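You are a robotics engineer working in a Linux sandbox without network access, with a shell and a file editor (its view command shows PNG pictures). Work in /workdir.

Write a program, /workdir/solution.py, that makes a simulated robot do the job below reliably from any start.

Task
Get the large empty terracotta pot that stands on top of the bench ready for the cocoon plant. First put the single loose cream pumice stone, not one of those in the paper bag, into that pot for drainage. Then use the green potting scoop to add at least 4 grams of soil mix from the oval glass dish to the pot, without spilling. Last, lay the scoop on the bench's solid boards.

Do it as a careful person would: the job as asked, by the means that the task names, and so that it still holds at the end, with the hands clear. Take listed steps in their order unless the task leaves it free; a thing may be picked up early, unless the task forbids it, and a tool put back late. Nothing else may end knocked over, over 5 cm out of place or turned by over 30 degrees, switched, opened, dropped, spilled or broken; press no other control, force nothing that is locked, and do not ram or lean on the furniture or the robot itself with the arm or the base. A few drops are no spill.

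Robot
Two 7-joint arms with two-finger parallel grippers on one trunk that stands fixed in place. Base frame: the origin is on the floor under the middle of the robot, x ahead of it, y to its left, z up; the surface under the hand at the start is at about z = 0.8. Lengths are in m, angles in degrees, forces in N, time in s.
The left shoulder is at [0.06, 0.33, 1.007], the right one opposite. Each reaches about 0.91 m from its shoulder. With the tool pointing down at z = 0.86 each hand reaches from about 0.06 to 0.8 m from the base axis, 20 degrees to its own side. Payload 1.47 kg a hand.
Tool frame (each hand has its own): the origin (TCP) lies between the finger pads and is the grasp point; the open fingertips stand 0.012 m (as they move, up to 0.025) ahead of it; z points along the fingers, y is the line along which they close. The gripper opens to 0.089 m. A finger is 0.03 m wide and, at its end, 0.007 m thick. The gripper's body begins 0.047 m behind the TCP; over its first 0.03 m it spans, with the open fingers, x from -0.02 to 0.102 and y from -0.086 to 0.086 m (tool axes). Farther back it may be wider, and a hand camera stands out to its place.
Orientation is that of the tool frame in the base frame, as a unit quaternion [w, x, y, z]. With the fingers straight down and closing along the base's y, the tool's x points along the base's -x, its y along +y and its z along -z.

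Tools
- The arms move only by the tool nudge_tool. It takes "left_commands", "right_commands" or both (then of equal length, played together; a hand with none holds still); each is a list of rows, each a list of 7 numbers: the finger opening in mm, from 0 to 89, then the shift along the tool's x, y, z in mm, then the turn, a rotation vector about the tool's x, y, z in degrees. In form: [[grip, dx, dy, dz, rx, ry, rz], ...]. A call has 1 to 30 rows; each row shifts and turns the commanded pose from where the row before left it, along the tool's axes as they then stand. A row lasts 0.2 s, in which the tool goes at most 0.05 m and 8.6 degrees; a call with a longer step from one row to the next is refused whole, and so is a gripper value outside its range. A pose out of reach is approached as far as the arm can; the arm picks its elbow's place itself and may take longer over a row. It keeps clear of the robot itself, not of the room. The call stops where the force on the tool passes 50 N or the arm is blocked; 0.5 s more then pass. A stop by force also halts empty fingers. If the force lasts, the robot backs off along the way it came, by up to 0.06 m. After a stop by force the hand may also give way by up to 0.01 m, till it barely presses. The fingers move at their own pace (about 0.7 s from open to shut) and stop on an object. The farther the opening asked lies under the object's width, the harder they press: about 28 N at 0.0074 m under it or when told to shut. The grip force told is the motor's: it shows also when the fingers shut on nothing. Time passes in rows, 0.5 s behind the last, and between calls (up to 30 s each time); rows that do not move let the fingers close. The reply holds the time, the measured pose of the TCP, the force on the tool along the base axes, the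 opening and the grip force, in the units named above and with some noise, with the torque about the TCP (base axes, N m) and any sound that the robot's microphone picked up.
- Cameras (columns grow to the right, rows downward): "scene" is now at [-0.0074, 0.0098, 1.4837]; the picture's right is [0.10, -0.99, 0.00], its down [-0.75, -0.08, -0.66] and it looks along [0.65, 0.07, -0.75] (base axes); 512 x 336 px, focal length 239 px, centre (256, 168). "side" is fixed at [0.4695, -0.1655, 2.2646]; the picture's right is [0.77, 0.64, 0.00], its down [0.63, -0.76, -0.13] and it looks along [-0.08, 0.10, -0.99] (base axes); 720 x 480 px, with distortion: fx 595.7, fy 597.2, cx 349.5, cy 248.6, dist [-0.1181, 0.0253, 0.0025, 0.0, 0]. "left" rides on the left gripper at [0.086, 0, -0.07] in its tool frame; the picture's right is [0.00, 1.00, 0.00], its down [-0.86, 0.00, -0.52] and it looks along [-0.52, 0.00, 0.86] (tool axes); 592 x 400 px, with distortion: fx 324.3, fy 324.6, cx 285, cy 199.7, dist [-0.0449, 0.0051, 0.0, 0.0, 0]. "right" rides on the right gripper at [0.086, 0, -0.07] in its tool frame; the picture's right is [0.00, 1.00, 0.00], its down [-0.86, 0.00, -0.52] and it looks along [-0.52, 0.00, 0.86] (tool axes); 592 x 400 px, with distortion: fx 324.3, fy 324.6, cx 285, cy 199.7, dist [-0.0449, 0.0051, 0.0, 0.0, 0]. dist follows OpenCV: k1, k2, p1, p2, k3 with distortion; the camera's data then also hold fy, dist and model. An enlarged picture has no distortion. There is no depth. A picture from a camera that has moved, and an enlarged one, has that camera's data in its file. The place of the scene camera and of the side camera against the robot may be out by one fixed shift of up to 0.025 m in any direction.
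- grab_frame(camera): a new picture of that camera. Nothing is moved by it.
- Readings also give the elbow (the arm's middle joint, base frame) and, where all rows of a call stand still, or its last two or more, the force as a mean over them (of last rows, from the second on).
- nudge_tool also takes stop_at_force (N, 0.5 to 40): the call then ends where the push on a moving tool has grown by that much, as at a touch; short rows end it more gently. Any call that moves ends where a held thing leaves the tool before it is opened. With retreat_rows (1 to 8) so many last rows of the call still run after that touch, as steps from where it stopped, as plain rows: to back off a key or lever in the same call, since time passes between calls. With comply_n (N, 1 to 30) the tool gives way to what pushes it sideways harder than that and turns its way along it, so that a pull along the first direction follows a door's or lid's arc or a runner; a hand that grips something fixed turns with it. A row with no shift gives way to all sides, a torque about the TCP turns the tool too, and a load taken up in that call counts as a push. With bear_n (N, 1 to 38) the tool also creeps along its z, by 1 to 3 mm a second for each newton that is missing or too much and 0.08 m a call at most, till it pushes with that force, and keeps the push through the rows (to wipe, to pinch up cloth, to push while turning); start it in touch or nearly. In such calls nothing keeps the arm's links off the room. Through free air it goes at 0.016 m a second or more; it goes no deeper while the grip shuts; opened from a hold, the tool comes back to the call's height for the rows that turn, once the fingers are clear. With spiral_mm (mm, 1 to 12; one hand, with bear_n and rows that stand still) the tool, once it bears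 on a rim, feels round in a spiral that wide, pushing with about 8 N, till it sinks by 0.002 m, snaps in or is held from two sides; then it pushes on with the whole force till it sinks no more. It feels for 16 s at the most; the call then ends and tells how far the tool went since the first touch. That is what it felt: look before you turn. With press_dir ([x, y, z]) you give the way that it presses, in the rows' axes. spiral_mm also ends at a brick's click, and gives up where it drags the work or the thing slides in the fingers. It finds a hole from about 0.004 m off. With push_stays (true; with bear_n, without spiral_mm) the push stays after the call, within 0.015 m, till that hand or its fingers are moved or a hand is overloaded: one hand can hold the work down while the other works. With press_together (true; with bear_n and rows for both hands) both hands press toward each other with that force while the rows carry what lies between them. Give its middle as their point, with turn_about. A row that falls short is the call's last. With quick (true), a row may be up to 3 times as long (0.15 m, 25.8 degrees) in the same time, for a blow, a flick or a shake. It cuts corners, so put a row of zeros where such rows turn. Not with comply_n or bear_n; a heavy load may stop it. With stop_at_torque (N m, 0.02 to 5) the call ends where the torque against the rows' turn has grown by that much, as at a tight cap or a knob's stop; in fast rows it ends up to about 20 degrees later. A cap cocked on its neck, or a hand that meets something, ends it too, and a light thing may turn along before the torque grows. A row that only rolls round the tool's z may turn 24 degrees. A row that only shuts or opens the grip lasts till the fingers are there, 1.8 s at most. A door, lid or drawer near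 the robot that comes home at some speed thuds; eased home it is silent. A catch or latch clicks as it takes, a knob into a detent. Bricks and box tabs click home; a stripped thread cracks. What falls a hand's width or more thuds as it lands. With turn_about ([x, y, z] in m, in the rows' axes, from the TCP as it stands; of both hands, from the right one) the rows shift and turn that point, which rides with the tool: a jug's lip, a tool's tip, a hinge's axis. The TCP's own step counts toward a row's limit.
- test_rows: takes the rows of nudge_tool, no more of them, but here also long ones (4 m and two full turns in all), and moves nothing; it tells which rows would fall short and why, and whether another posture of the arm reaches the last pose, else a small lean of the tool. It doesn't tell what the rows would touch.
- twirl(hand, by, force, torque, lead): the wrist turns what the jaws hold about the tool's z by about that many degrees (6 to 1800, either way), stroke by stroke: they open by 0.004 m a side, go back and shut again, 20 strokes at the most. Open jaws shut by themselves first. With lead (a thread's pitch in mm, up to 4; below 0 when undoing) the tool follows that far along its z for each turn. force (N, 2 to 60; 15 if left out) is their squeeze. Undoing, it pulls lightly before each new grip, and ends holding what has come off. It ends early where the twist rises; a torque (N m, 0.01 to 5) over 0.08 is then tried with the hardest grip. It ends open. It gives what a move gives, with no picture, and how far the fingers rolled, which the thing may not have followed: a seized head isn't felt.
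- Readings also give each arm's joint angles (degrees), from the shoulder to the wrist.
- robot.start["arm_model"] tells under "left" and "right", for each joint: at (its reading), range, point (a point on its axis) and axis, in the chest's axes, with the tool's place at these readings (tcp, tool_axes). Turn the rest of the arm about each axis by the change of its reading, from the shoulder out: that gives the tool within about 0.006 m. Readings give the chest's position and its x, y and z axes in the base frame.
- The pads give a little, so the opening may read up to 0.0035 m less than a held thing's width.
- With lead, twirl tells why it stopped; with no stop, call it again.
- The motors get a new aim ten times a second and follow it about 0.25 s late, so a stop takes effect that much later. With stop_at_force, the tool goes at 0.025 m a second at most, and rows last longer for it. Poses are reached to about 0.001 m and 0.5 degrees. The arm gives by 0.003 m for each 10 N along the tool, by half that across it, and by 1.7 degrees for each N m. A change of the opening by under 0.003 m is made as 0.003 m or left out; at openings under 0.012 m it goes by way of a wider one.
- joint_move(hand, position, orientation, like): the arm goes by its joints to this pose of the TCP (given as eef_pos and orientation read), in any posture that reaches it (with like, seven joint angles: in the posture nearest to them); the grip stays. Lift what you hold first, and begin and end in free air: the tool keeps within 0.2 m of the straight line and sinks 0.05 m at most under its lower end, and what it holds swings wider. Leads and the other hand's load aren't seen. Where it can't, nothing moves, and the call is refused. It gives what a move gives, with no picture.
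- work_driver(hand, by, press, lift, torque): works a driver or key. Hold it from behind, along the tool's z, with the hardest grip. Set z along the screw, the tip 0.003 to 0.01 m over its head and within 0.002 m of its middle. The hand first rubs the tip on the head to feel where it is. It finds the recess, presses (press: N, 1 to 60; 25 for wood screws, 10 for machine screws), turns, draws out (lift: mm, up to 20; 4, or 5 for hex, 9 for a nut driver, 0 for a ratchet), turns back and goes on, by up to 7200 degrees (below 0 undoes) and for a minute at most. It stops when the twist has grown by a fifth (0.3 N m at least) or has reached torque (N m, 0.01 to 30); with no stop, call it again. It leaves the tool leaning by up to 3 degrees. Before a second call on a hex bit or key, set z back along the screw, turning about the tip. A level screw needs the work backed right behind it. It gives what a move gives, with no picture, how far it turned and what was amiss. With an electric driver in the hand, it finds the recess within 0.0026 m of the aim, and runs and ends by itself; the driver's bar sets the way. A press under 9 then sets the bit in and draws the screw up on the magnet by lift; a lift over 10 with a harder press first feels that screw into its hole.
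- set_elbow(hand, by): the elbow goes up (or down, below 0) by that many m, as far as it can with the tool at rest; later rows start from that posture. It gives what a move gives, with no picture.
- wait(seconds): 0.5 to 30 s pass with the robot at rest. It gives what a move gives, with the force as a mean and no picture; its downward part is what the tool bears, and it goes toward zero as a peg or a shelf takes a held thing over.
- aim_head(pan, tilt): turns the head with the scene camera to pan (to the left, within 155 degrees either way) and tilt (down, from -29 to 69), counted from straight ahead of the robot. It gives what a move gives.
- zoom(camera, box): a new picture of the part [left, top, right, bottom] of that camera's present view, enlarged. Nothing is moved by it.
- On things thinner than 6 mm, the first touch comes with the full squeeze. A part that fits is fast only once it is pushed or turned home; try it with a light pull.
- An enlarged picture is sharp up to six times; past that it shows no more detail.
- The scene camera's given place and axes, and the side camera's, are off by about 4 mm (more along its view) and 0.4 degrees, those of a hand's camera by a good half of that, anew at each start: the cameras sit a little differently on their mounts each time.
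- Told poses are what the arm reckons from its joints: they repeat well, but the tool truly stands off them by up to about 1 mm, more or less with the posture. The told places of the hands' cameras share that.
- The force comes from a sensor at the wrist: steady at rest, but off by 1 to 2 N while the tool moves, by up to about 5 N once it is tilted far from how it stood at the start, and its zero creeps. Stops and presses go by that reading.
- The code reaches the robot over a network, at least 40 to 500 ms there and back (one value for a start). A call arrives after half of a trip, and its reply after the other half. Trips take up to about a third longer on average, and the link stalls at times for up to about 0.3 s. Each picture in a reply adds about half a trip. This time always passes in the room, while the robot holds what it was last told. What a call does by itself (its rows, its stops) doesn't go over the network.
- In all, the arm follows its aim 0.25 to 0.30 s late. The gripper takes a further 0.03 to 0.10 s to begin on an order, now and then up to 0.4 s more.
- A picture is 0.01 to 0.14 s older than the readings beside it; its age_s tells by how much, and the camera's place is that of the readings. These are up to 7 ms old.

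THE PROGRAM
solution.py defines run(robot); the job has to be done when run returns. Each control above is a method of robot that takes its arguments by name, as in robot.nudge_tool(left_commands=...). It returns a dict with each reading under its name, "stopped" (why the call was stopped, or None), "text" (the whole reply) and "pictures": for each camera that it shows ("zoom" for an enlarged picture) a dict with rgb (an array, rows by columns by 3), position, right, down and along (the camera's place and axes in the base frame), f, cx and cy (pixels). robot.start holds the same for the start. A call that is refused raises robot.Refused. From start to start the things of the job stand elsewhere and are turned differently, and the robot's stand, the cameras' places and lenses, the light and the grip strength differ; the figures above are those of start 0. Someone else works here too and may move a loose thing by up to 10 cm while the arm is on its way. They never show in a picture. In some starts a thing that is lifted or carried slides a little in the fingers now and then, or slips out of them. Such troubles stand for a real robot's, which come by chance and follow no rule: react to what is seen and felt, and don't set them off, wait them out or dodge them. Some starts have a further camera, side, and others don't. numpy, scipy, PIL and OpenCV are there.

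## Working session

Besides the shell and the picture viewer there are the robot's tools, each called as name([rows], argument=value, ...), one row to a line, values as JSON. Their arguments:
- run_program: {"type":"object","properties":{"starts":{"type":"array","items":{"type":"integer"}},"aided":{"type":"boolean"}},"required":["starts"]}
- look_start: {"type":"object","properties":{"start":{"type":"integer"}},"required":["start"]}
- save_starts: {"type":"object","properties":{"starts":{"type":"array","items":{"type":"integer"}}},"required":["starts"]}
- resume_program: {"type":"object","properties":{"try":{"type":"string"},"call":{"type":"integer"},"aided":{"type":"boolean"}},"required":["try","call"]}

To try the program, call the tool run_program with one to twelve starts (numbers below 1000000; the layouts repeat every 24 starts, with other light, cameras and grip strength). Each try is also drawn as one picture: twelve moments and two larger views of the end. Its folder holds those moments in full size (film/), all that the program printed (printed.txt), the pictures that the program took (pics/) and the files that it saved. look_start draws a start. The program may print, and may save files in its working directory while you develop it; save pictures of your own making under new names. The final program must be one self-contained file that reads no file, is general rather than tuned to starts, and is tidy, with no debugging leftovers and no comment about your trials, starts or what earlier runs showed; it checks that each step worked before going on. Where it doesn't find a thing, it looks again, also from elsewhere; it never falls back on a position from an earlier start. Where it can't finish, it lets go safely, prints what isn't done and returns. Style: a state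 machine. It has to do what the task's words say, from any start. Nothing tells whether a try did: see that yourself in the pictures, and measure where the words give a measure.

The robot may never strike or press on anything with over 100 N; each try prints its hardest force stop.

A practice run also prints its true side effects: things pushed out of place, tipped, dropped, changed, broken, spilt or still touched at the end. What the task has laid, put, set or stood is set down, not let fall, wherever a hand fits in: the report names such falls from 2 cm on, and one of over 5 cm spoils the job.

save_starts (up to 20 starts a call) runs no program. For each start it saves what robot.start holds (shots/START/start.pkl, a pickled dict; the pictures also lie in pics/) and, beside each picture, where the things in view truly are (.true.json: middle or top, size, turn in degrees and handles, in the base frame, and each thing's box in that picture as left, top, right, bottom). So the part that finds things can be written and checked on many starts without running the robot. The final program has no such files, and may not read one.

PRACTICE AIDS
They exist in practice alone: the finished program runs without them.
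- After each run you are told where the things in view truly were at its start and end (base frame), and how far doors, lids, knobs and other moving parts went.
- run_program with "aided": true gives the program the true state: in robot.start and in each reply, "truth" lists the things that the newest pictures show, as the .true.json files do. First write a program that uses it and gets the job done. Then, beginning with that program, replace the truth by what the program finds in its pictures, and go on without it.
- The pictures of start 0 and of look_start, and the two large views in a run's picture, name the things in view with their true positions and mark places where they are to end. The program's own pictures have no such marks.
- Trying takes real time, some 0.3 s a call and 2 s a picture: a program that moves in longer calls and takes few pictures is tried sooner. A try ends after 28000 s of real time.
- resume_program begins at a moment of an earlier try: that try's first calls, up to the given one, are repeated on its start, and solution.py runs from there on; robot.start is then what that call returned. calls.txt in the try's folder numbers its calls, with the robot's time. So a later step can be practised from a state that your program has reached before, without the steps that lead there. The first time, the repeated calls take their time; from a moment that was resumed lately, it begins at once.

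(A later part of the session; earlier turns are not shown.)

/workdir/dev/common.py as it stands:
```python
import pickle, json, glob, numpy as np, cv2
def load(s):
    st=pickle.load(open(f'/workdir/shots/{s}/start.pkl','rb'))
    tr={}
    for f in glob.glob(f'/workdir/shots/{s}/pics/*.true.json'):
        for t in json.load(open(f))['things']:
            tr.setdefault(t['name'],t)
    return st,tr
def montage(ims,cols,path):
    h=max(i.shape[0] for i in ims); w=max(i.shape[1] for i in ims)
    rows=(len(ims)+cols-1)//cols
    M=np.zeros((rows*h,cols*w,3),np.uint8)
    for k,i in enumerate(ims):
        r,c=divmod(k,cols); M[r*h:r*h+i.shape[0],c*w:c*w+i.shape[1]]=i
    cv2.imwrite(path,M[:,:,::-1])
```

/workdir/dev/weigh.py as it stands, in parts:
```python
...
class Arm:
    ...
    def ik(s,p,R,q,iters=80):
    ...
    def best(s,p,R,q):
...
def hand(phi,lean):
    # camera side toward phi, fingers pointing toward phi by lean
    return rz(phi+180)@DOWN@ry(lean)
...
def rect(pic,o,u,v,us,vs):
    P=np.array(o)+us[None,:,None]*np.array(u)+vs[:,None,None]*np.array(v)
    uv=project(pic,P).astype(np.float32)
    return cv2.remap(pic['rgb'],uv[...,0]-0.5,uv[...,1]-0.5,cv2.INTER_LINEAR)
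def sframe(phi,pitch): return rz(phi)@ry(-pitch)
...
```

View /workdir/dev/a.png

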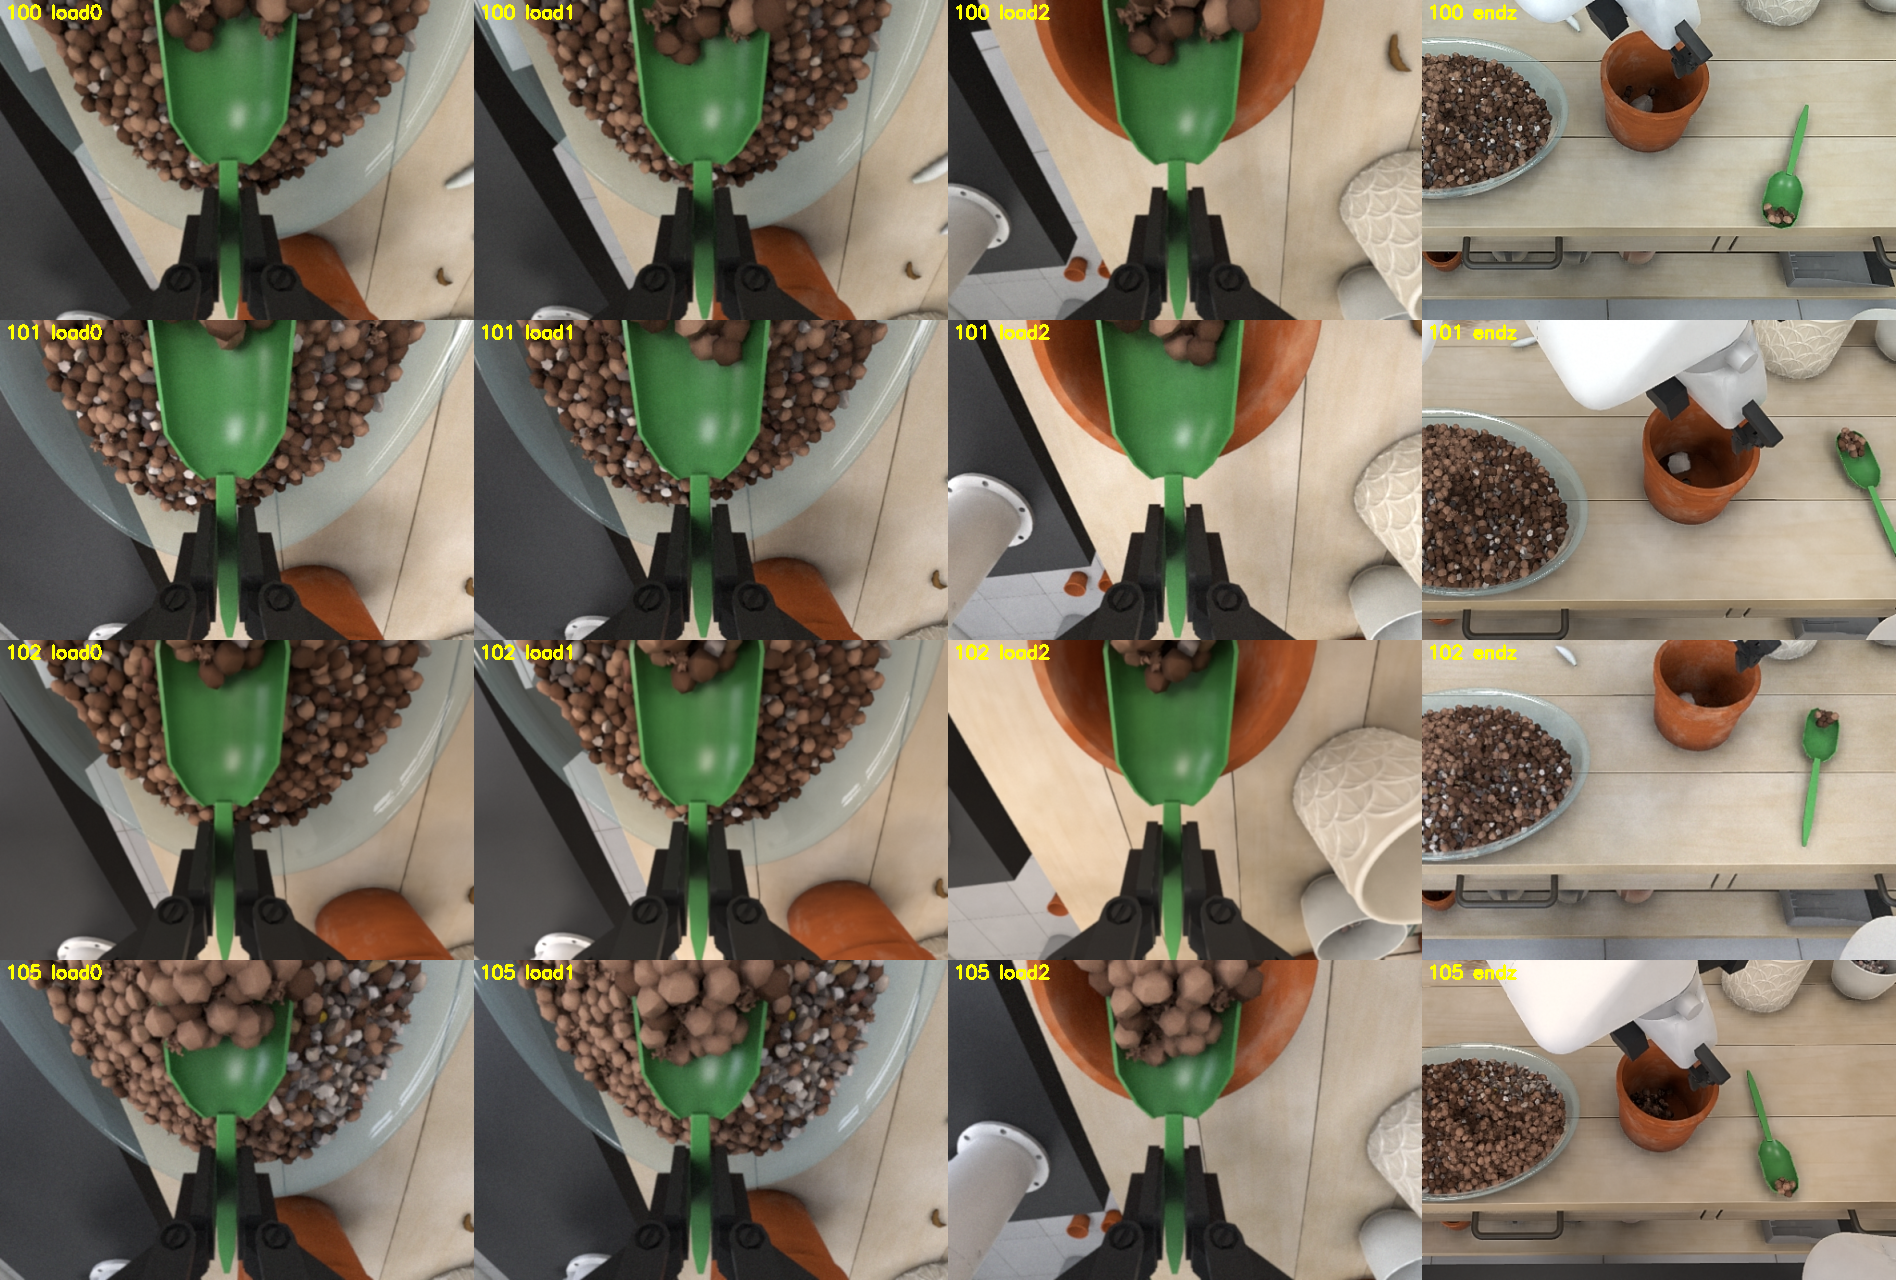

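```bash
cd /workdir/dev; python -c "
from common import *
ims=[]
for s in (96,97,99,103,104,106,107,101):
    for n in ('endz','pot2'):
        i=cv2.imread(f'/workdir/runs/014_start{s}/{n}.png')[:,:,::-1].copy()
        i=cv2.resize(i,(474,320),interpolation=cv2.INTER_AREA)
        cv2.putText(i,f'{s} {n}',(5,18),0,0.6,(255,255,0),2); ims.append(i)
montage(ims,4,'a.png')"
cd ../runs; for s in 96 97 98 99 100 101 102 103 104 105 106 107; do echo == $s; python - <<EOF
import re,ast
last={}
for l in open('014_start$s/printed.txt'):
    m=re.match(r'(\w+) (\[\(.*)',l)
    if not m: continue
    for n,c,y,t in ast.literal_eval(m.group(2)):
        if n in last and sum((a-b)**2 for a,b in zip(c,last[n]))>0.003**2 and m.group(1) in ('scene','scenez','lsurvey','rsurvey','stone0','stone1','stone2','scoop0','scoop1','dish0','dish1') or (n in last and n in('large ','oval g') and sum((a-b)**2 for a,b in zip(c,last[n]))>0.002**2): print(m.group(1),n,last[n],c)
        last[n]=c
EOF
done
```

```text
== 96
== 97
== 98
== 99
== 100
== 101
== 102
== 103
== 104
== 105
== 106
== 107
```

View /workdir/dev/a.png

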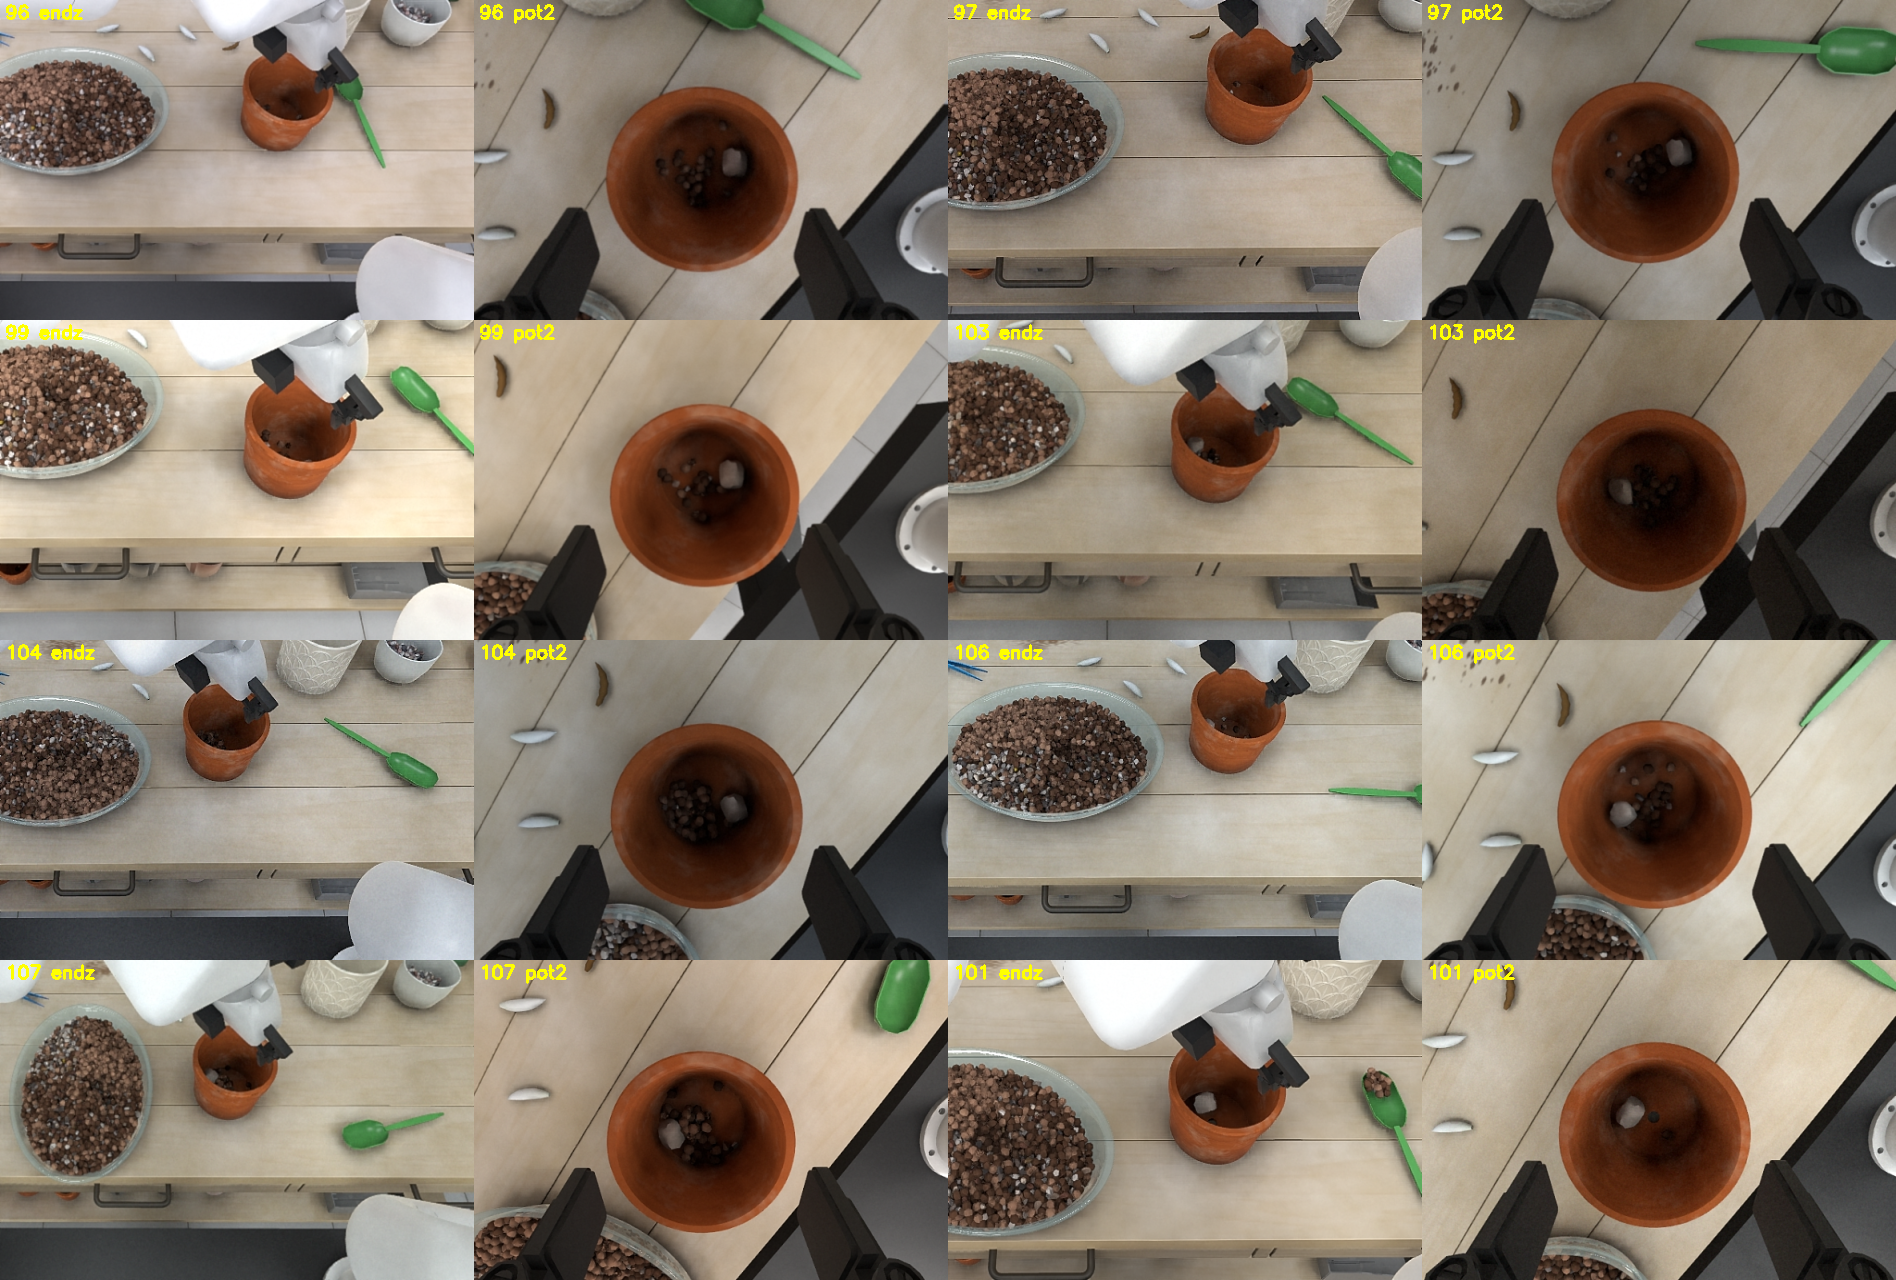

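```bash
cd /workdir/dev; python -c "
from common import *
ims=[]
for s in (96,99,103,107):
    for n in ('scene','scenez','lsurvey','stone0'):
        i=cv2.imread(f'/workdir/runs/014_start{s}/{n}.png')[:,:,::-1].copy()
        print(n,i.shape)
        i=cv2.resize(i,(474,320),interpolation=cv2.INTER_AREA)
        cv2.putText(i,f'{s} {n}',(5,18),0,0.6,(255,255,0),2); ims.append(i)
montage(ims,4,'a.png')" | head -4
```

```text
scene (336, 512, 3)
scenez (336, 512, 3)
lsurvey (400, 592, 3)
stone0 (400, 592, 3)
```

View /workdir/dev/a.png

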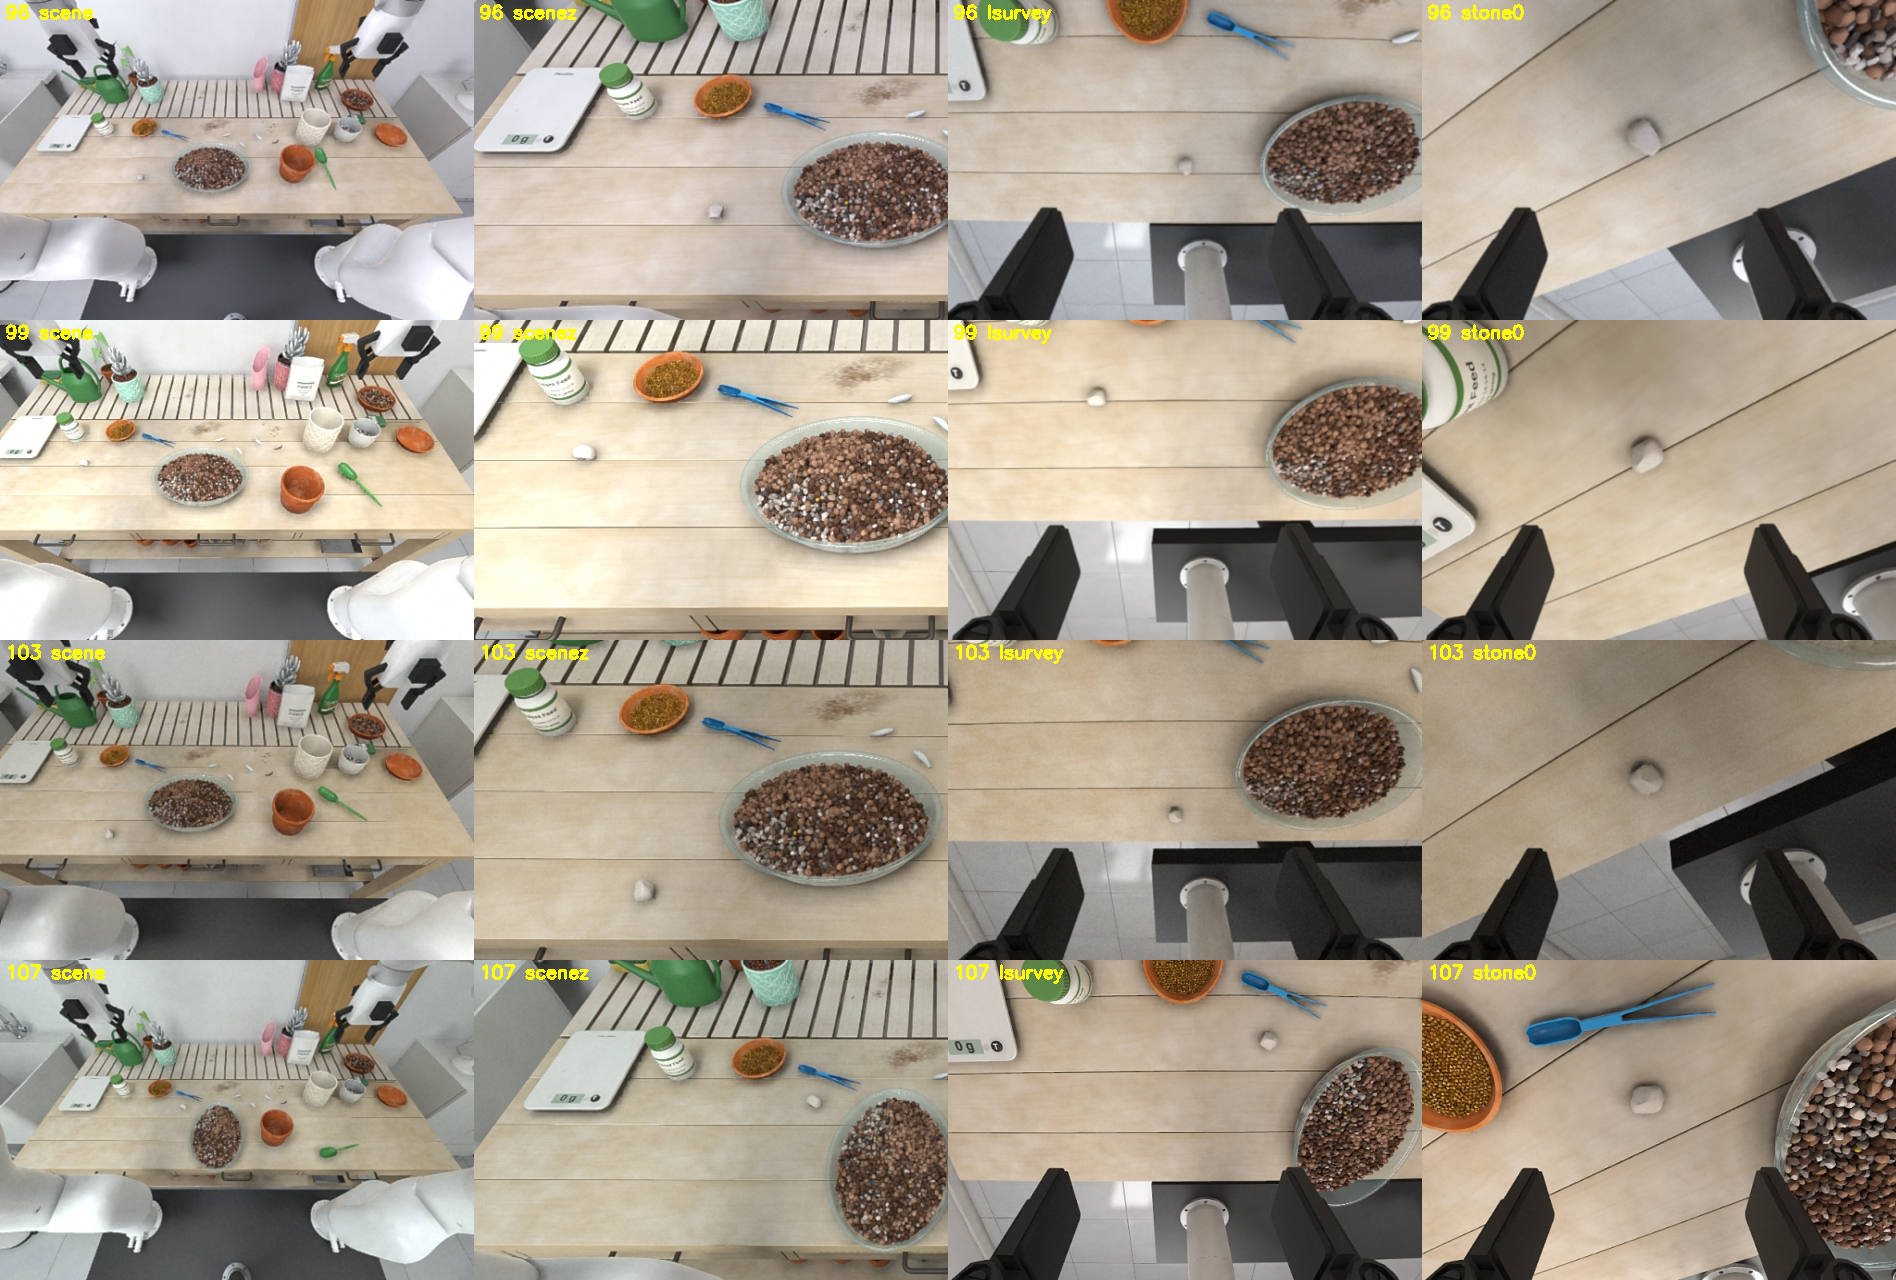

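```bash
cd /workdir/dev; cat > t3.py <<'EOF'
from common import *; from lib0 import *
st,T=load(0); a=Arm(st,'right'); print(np.degrees(a.lim).round())
def held(tip,phi,pitch,lean,L=0.107):
    R=hand(phi,lean+pitch); f=np.array(tip)-sframe(phi,pitch)[:,0]*L
    return f-R[:,2]*0.02,R
for lean in (5,15,30):
  for phi in (60,80,100,120,140):
    s=''
    for pot in ([.295,-.23],[.295,-.1],[.47,-.23],[.47,-.1],[.55,0]):
        p,R=held([*pot,.93],phi,0,lean); q,e,P=a.best(p,R,np.radians(st['right_joint angles']))
        m=99;em=0;elb=9
        for pitch in range(0,-101,-10):
            p,R=held([*pot,.90],phi,pitch,lean); q,e,P=a.ik(p,R,q,30)
            mm=np.degrees(np.minimum(q-a.lim[:,0],a.lim[:,1]-q)); 
            if mm.min()<m: m=mm.min(); j=mm.argmin()+1
            em=max(em,e); elb=min(elb,P[3,2])
        s+=' | m%3.0f j%d e%.3f z%.2f'%(m,j,em,elb)
    print(lean,phi,s)
sz={}
for s in range(24):
    st,T=load(s)
    for n in ['pumice stone','large terracotta pot','green potting scoop','oval glass dish']: sz.setdefault(n,set()).add(tuple(T[n]['size']))
print(sz)
EOF
python t3.py
```

```text
[[-175.  175.]
 [-116.  118.]
 [-175.  175.]
 [  -3.  181.]
 [-175.  175.]
 [ -95.  178.]
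 [-175.  175.]]
5 60  | m  9 j4 e0.000 z1.16 | m 13 j4 e0.000 z1.13 | m 34 j6 e0.000 z1.09 | m 20 j4 e0.069 z0.99 | m 25 j4 e0.216 z1.00
5 80  | m 15 j4 e0.000 z1.22 | m 17 j4 e0.000 z1.17 | m 43 j4 e0.000 z1.18 | m 25 j4 e0.002 z1.00 | m 28 j2 e0.150 z1.00
5 100  | m 21 j4 e0.000 z1.25 | m 23 j4 e0.000 z1.21 | m 52 j4 e0.000 z1.23 | m 50 j6 e0.000 z1.15 | m 19 j4 e0.057 z0.99
5 120  | m 25 j4 e0.000 z1.25 | m 31 j4 e0.000 z1.25 | m 49 j7 e0.000 z1.27 | m 61 j6 e0.000 z1.22 | m 58 j2 e0.000 z1.11
5 140  | m 19 j4 e0.000 z1.23 | m 36 j4 e0.000 z1.28 | m 33 j4 e0.000 z1.29 | m 50 j7 e0.000 z1.27 | m 61 j7 e0.000 z1.21
15 60  | m  7 j4 e0.000 z1.13 | m  6 j4 e0.000 z1.15 | m 30 j4 e0.000 z1.12 | m 27 j6 e0.068 z1.02 | m 33 j6 e0.231 z1.04
15 80  | m 15 j4 e0.000 z1.22 | m 13 j4 e0.000 z1.19 | m 42 j4 e0.000 z1.20 | m 25 j4 e0.001 z1.02 | m 28 j4 e0.145 z1.02
15 100  | m 23 j4 e0.000 z1.25 | m 22 j4 e0.000 z1.23 | m 54 j4 e0.000 z1.25 | m 53 j6 e0.000 z1.18 | m 23 j4 e0.056 z1.02
15 120  | m 27 j4 e0.000 z1.25 | m 32 j4 e0.000 z1.26 | m 42 j7 e0.000 z1.29 | m 55 j7 e0.000 z1.24 | m 62 j4 e0.000 z1.13
15 140  | m 21 j4 e0.000 z1.23 | m 38 j4 e0.000 z1.29 | m 33 j4 e0.000 z1.27 | m 47 j7 e0.000 z1.27 | m 57 j7 e0.000 z1.19
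30 60  | m  5 j4 e0.000 z1.13 | m  2 j4 e0.071 z1.02 | m 26 j4 e0.000 z1.17 | m 23 j4 e0.054 z1.07 | m 36 j4 e0.207 z1.08
30 80  | m 16 j4 e0.000 z1.22 | m  8 j4 e0.000 z1.20 | m 42 j4 e0.000 z1.23 | m 37 j4 e0.000 z1.11 | m 33 j4 e0.144 z1.06
30 100  | m 27 j4 e0.000 z1.25 | m 22 j4 e0.000 z1.26 | m 45 j7 e0.000 z1.27 | m 55 j4 e0.000 z1.21 | m 19 j4 e0.055 z1.04
30 120  | m 30 j4 e0.000 z1.25 | m 35 j4 e0.000 z1.28 | m 42 j7 e0.000 z1.27 | m 47 j7 e0.000 z1.26 | m 61 j7 e0.000 z1.17
30 140  | m 23 j4 e0.000 z1.23 | m 37 j7 e0.000 z1.29 | m 34 j4 e0.000 z1.22 | m 46 j7 e0.000 z1.23 | m 45 j4 e0.000 z1.12
{'pumice stone': {(0.026, 0.027, 0.023)}, 'large terracotta pot': {(0.128, 0.125, 0.098)}, 'green potting scoop': {(0.19, 0.042, 0.016)}, 'oval glass dish': {(0.319, 0.224, 0.052)}}
```

```bash
cd /workdir/dev; cat >> common.py <<'EOF'
def pk(s,n,run='014'):
    d=pickle.load(open(f'/workdir/runs/{run}_start{s}/{n}.pkl','rb'))
    t=d.get('truth') or []; t=t['things'] if isinstance(t,dict) else t
    return d['pic'],d['state'],{x['name']:x for x in t}
EOF
cat > t4.py <<'EOF'
from common import *; from lib0 import *
ims=[];acc=0
us=np.arange(-.11,.11,.0004); vs=np.arange(-.03,.03,.0004)
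for s in range(96,108):
    pic,st,T=pk(s,'scoop0'); t=T['green potting scoop']; RS=sframe(t['yaw'],5)
    o=np.array([*t['centre'][:2],.8112])
    im=rect(pic,o,RS[:,0],RS[:,1],us,vs); ims.append(im)
    f=im.astype(float)+4; m=np.log(f[...,1]/f[...,0])>0.2
    cols=np.where(m.any(0))[0]; 
    prof=[(m[:,np.argmin(abs(us-u))].sum()*.4) for u in np.arange(-.095,.096,.01)]
    cen=[vs[m[:,np.argmin(abs(us-u))]].mean()*1000 for u in (-.07,0,.06)]
    print(s,t['tilt'],t['centre'][2],round(us[cols[0]],4),round(us[cols[-1]],4),np.round(cen,1),np.round(prof).astype(int))
montage(ims,3,'a.png')
print({k:v for k,v in pic.items() if k!='rgb'})
EOF
python t4.py
```

```text
96 5 0.804 -0.0964 0.094 [-2.6 -2.2 -2. ] [ 4  7 10 10 11 11 11 10 10  9  8  8 30 40 43 44 43 42 36  0]
97 5 0.804 -0.0952 0.096 [0.6 1.  1.6] [ 2  6  9 10 11 11 11 10 10  9  9  9 28 39 42 43 43 43 37 18]
98 5 0.804 -0.0936 0.094 [0.2 0.4 0.6] [ 0  6  8  9  9  9 10  9  8  7  7  6 27 38 41 41 41 41 36  0]
99 5 0.804 -0.0924 0.0972 [-0.6 -0.2 -0.6] [ 0  5  7  8  8  8  8  7  4  3  6  7 23 36 41 42 42 40 37 23]
100 5 0.804 -0.0976 0.0928 [-1.6 -0.8 -0.2] [ 4  7  9 10 10 11 11 10 10  9  8  8 32 42 42 42 42 41 35  0]
101 5 0.804 -0.0948 0.0964 [0.8 1.6 2.2] [ 2  6  9 10 10 10 10 10 10  8  8  8 27 38 42 42 42 43 37 20]
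102 5 0.804 -0.0884 0.0996 [2.6 2.6 2.2] [ 0  4  7  9 10 10 10 10 10  9  9  8 19 34 41 40 41 42 38 28]
103 5 0.804 -0.0936 0.0984 [2. 2. 2.] [ 0  6  8 10 10 10 11 10  9  8  8  8 23 36 42 43 43 43 39 26]
104 5 0.804 -0.0952 0.0912 [2.2 2.2 2.2] [ 3  7 10 10 11 11 11 10 10  9  8  9 32 41 42 42 42 40 32  0]
105 5 0.804 -0.0928 0.0956 [1.  1.2 1.6] [ 0  6  8 10 10 11 11 11 10  9  9  8 27 38 42 43 43 42 37 17]
106 5 0.804 -0.094 0.096 [-0.6 -0.4 -0.6] [ 0  7  9 10 11 11 12 11 11 10  9  9 27 38 42 43 43 43 38 19]
107 5 0.804 -0.0944 0.0956 [-0.8 -0.6 -0.6] [ 0  6  9 10 10 11 11 10 10  9  9  8 28 39 42 42 42 42 37 16]
{'position': array([ 0.2668, -0.3138,  1.0821]), 'right': array([ 9.614e-01,  2.751e-01, -4.000e-04]), 'down': array([ 0.2472, -0.8633,  0.44  ]), 'along': array([ 0.1208, -0.4231, -0.898 ]), 'f': 324.3, 'cx': 285.0, 'cy': 199.7, 'fy': 324.6, 'dist': array([-0.0449,  0.0051,  0.    ,  0.    ,  0.    ]), 'model': 'radial', 'age_s': 0.031}
```

View /workdir/dev/a.png

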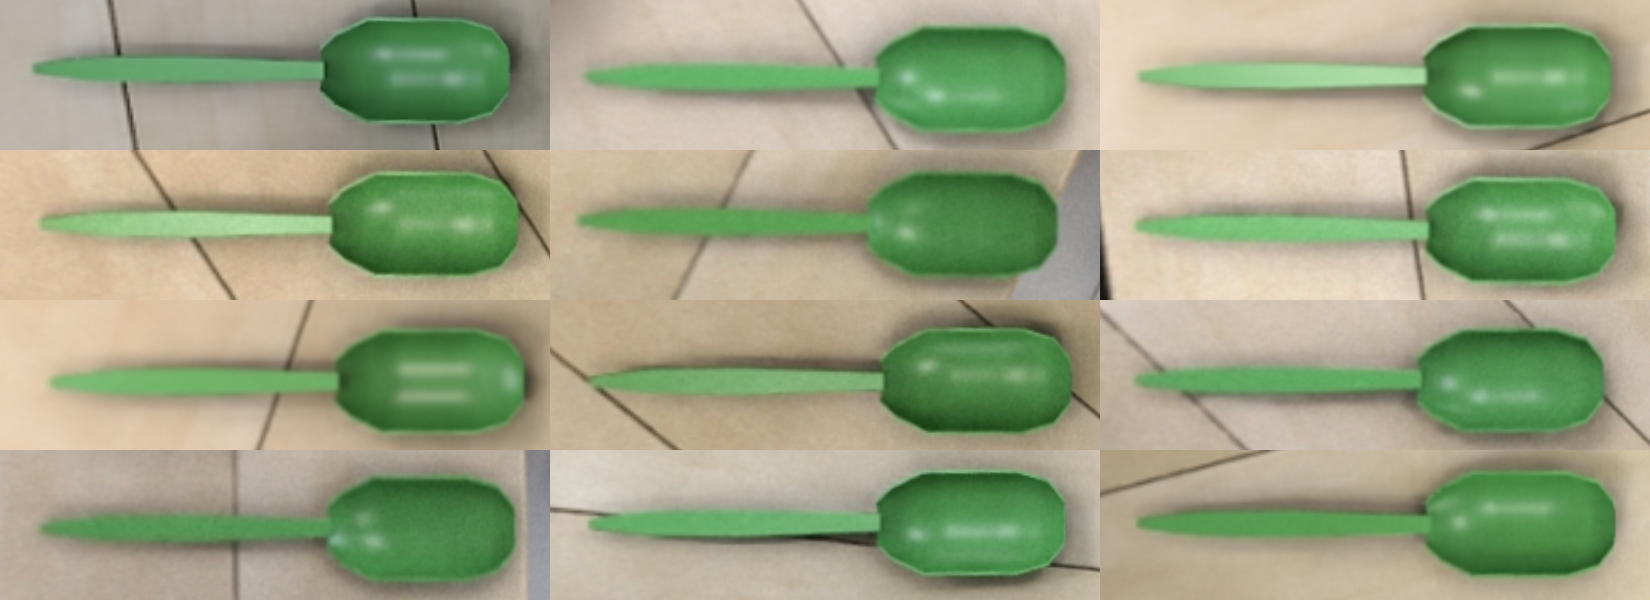

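```bash
cd /workdir/dev; cat > t5.py <<'EOF'
from common import *; from lib0 import *
ims=[]
for s in range(96,108):
    pic,st,T=pk(s,'stone0'); c=np.array(T['pumice stone']['centre'])
    us=np.arange(-.04,.04,.0005)
    im=rect(pic,c,[1,0,0],[0,1,0],us,us); f=np.log(cv2.GaussianBlur(im.astype(np.float32),(0,0),1.2)+4)
    L=f.mean(2); y=f[...,0]-f[...,2]; g=f[...,1]-(f[...,0]+f[...,2])/2
    def sh(a,k): return np.repeat(np.clip(128+(a-np.median(a))*k,0,255).astype(np.uint8)[...,None],3,2)
    G=np.hypot(cv2.Sobel(L,5,1,0),cv2.Sobel(L,5,0,1))/8
    ims+= [im,sh(y,800),sh(G,4000)]
montage(ims,9,'a.png')
EOF
python t5.py
```

```text
(no output)
```

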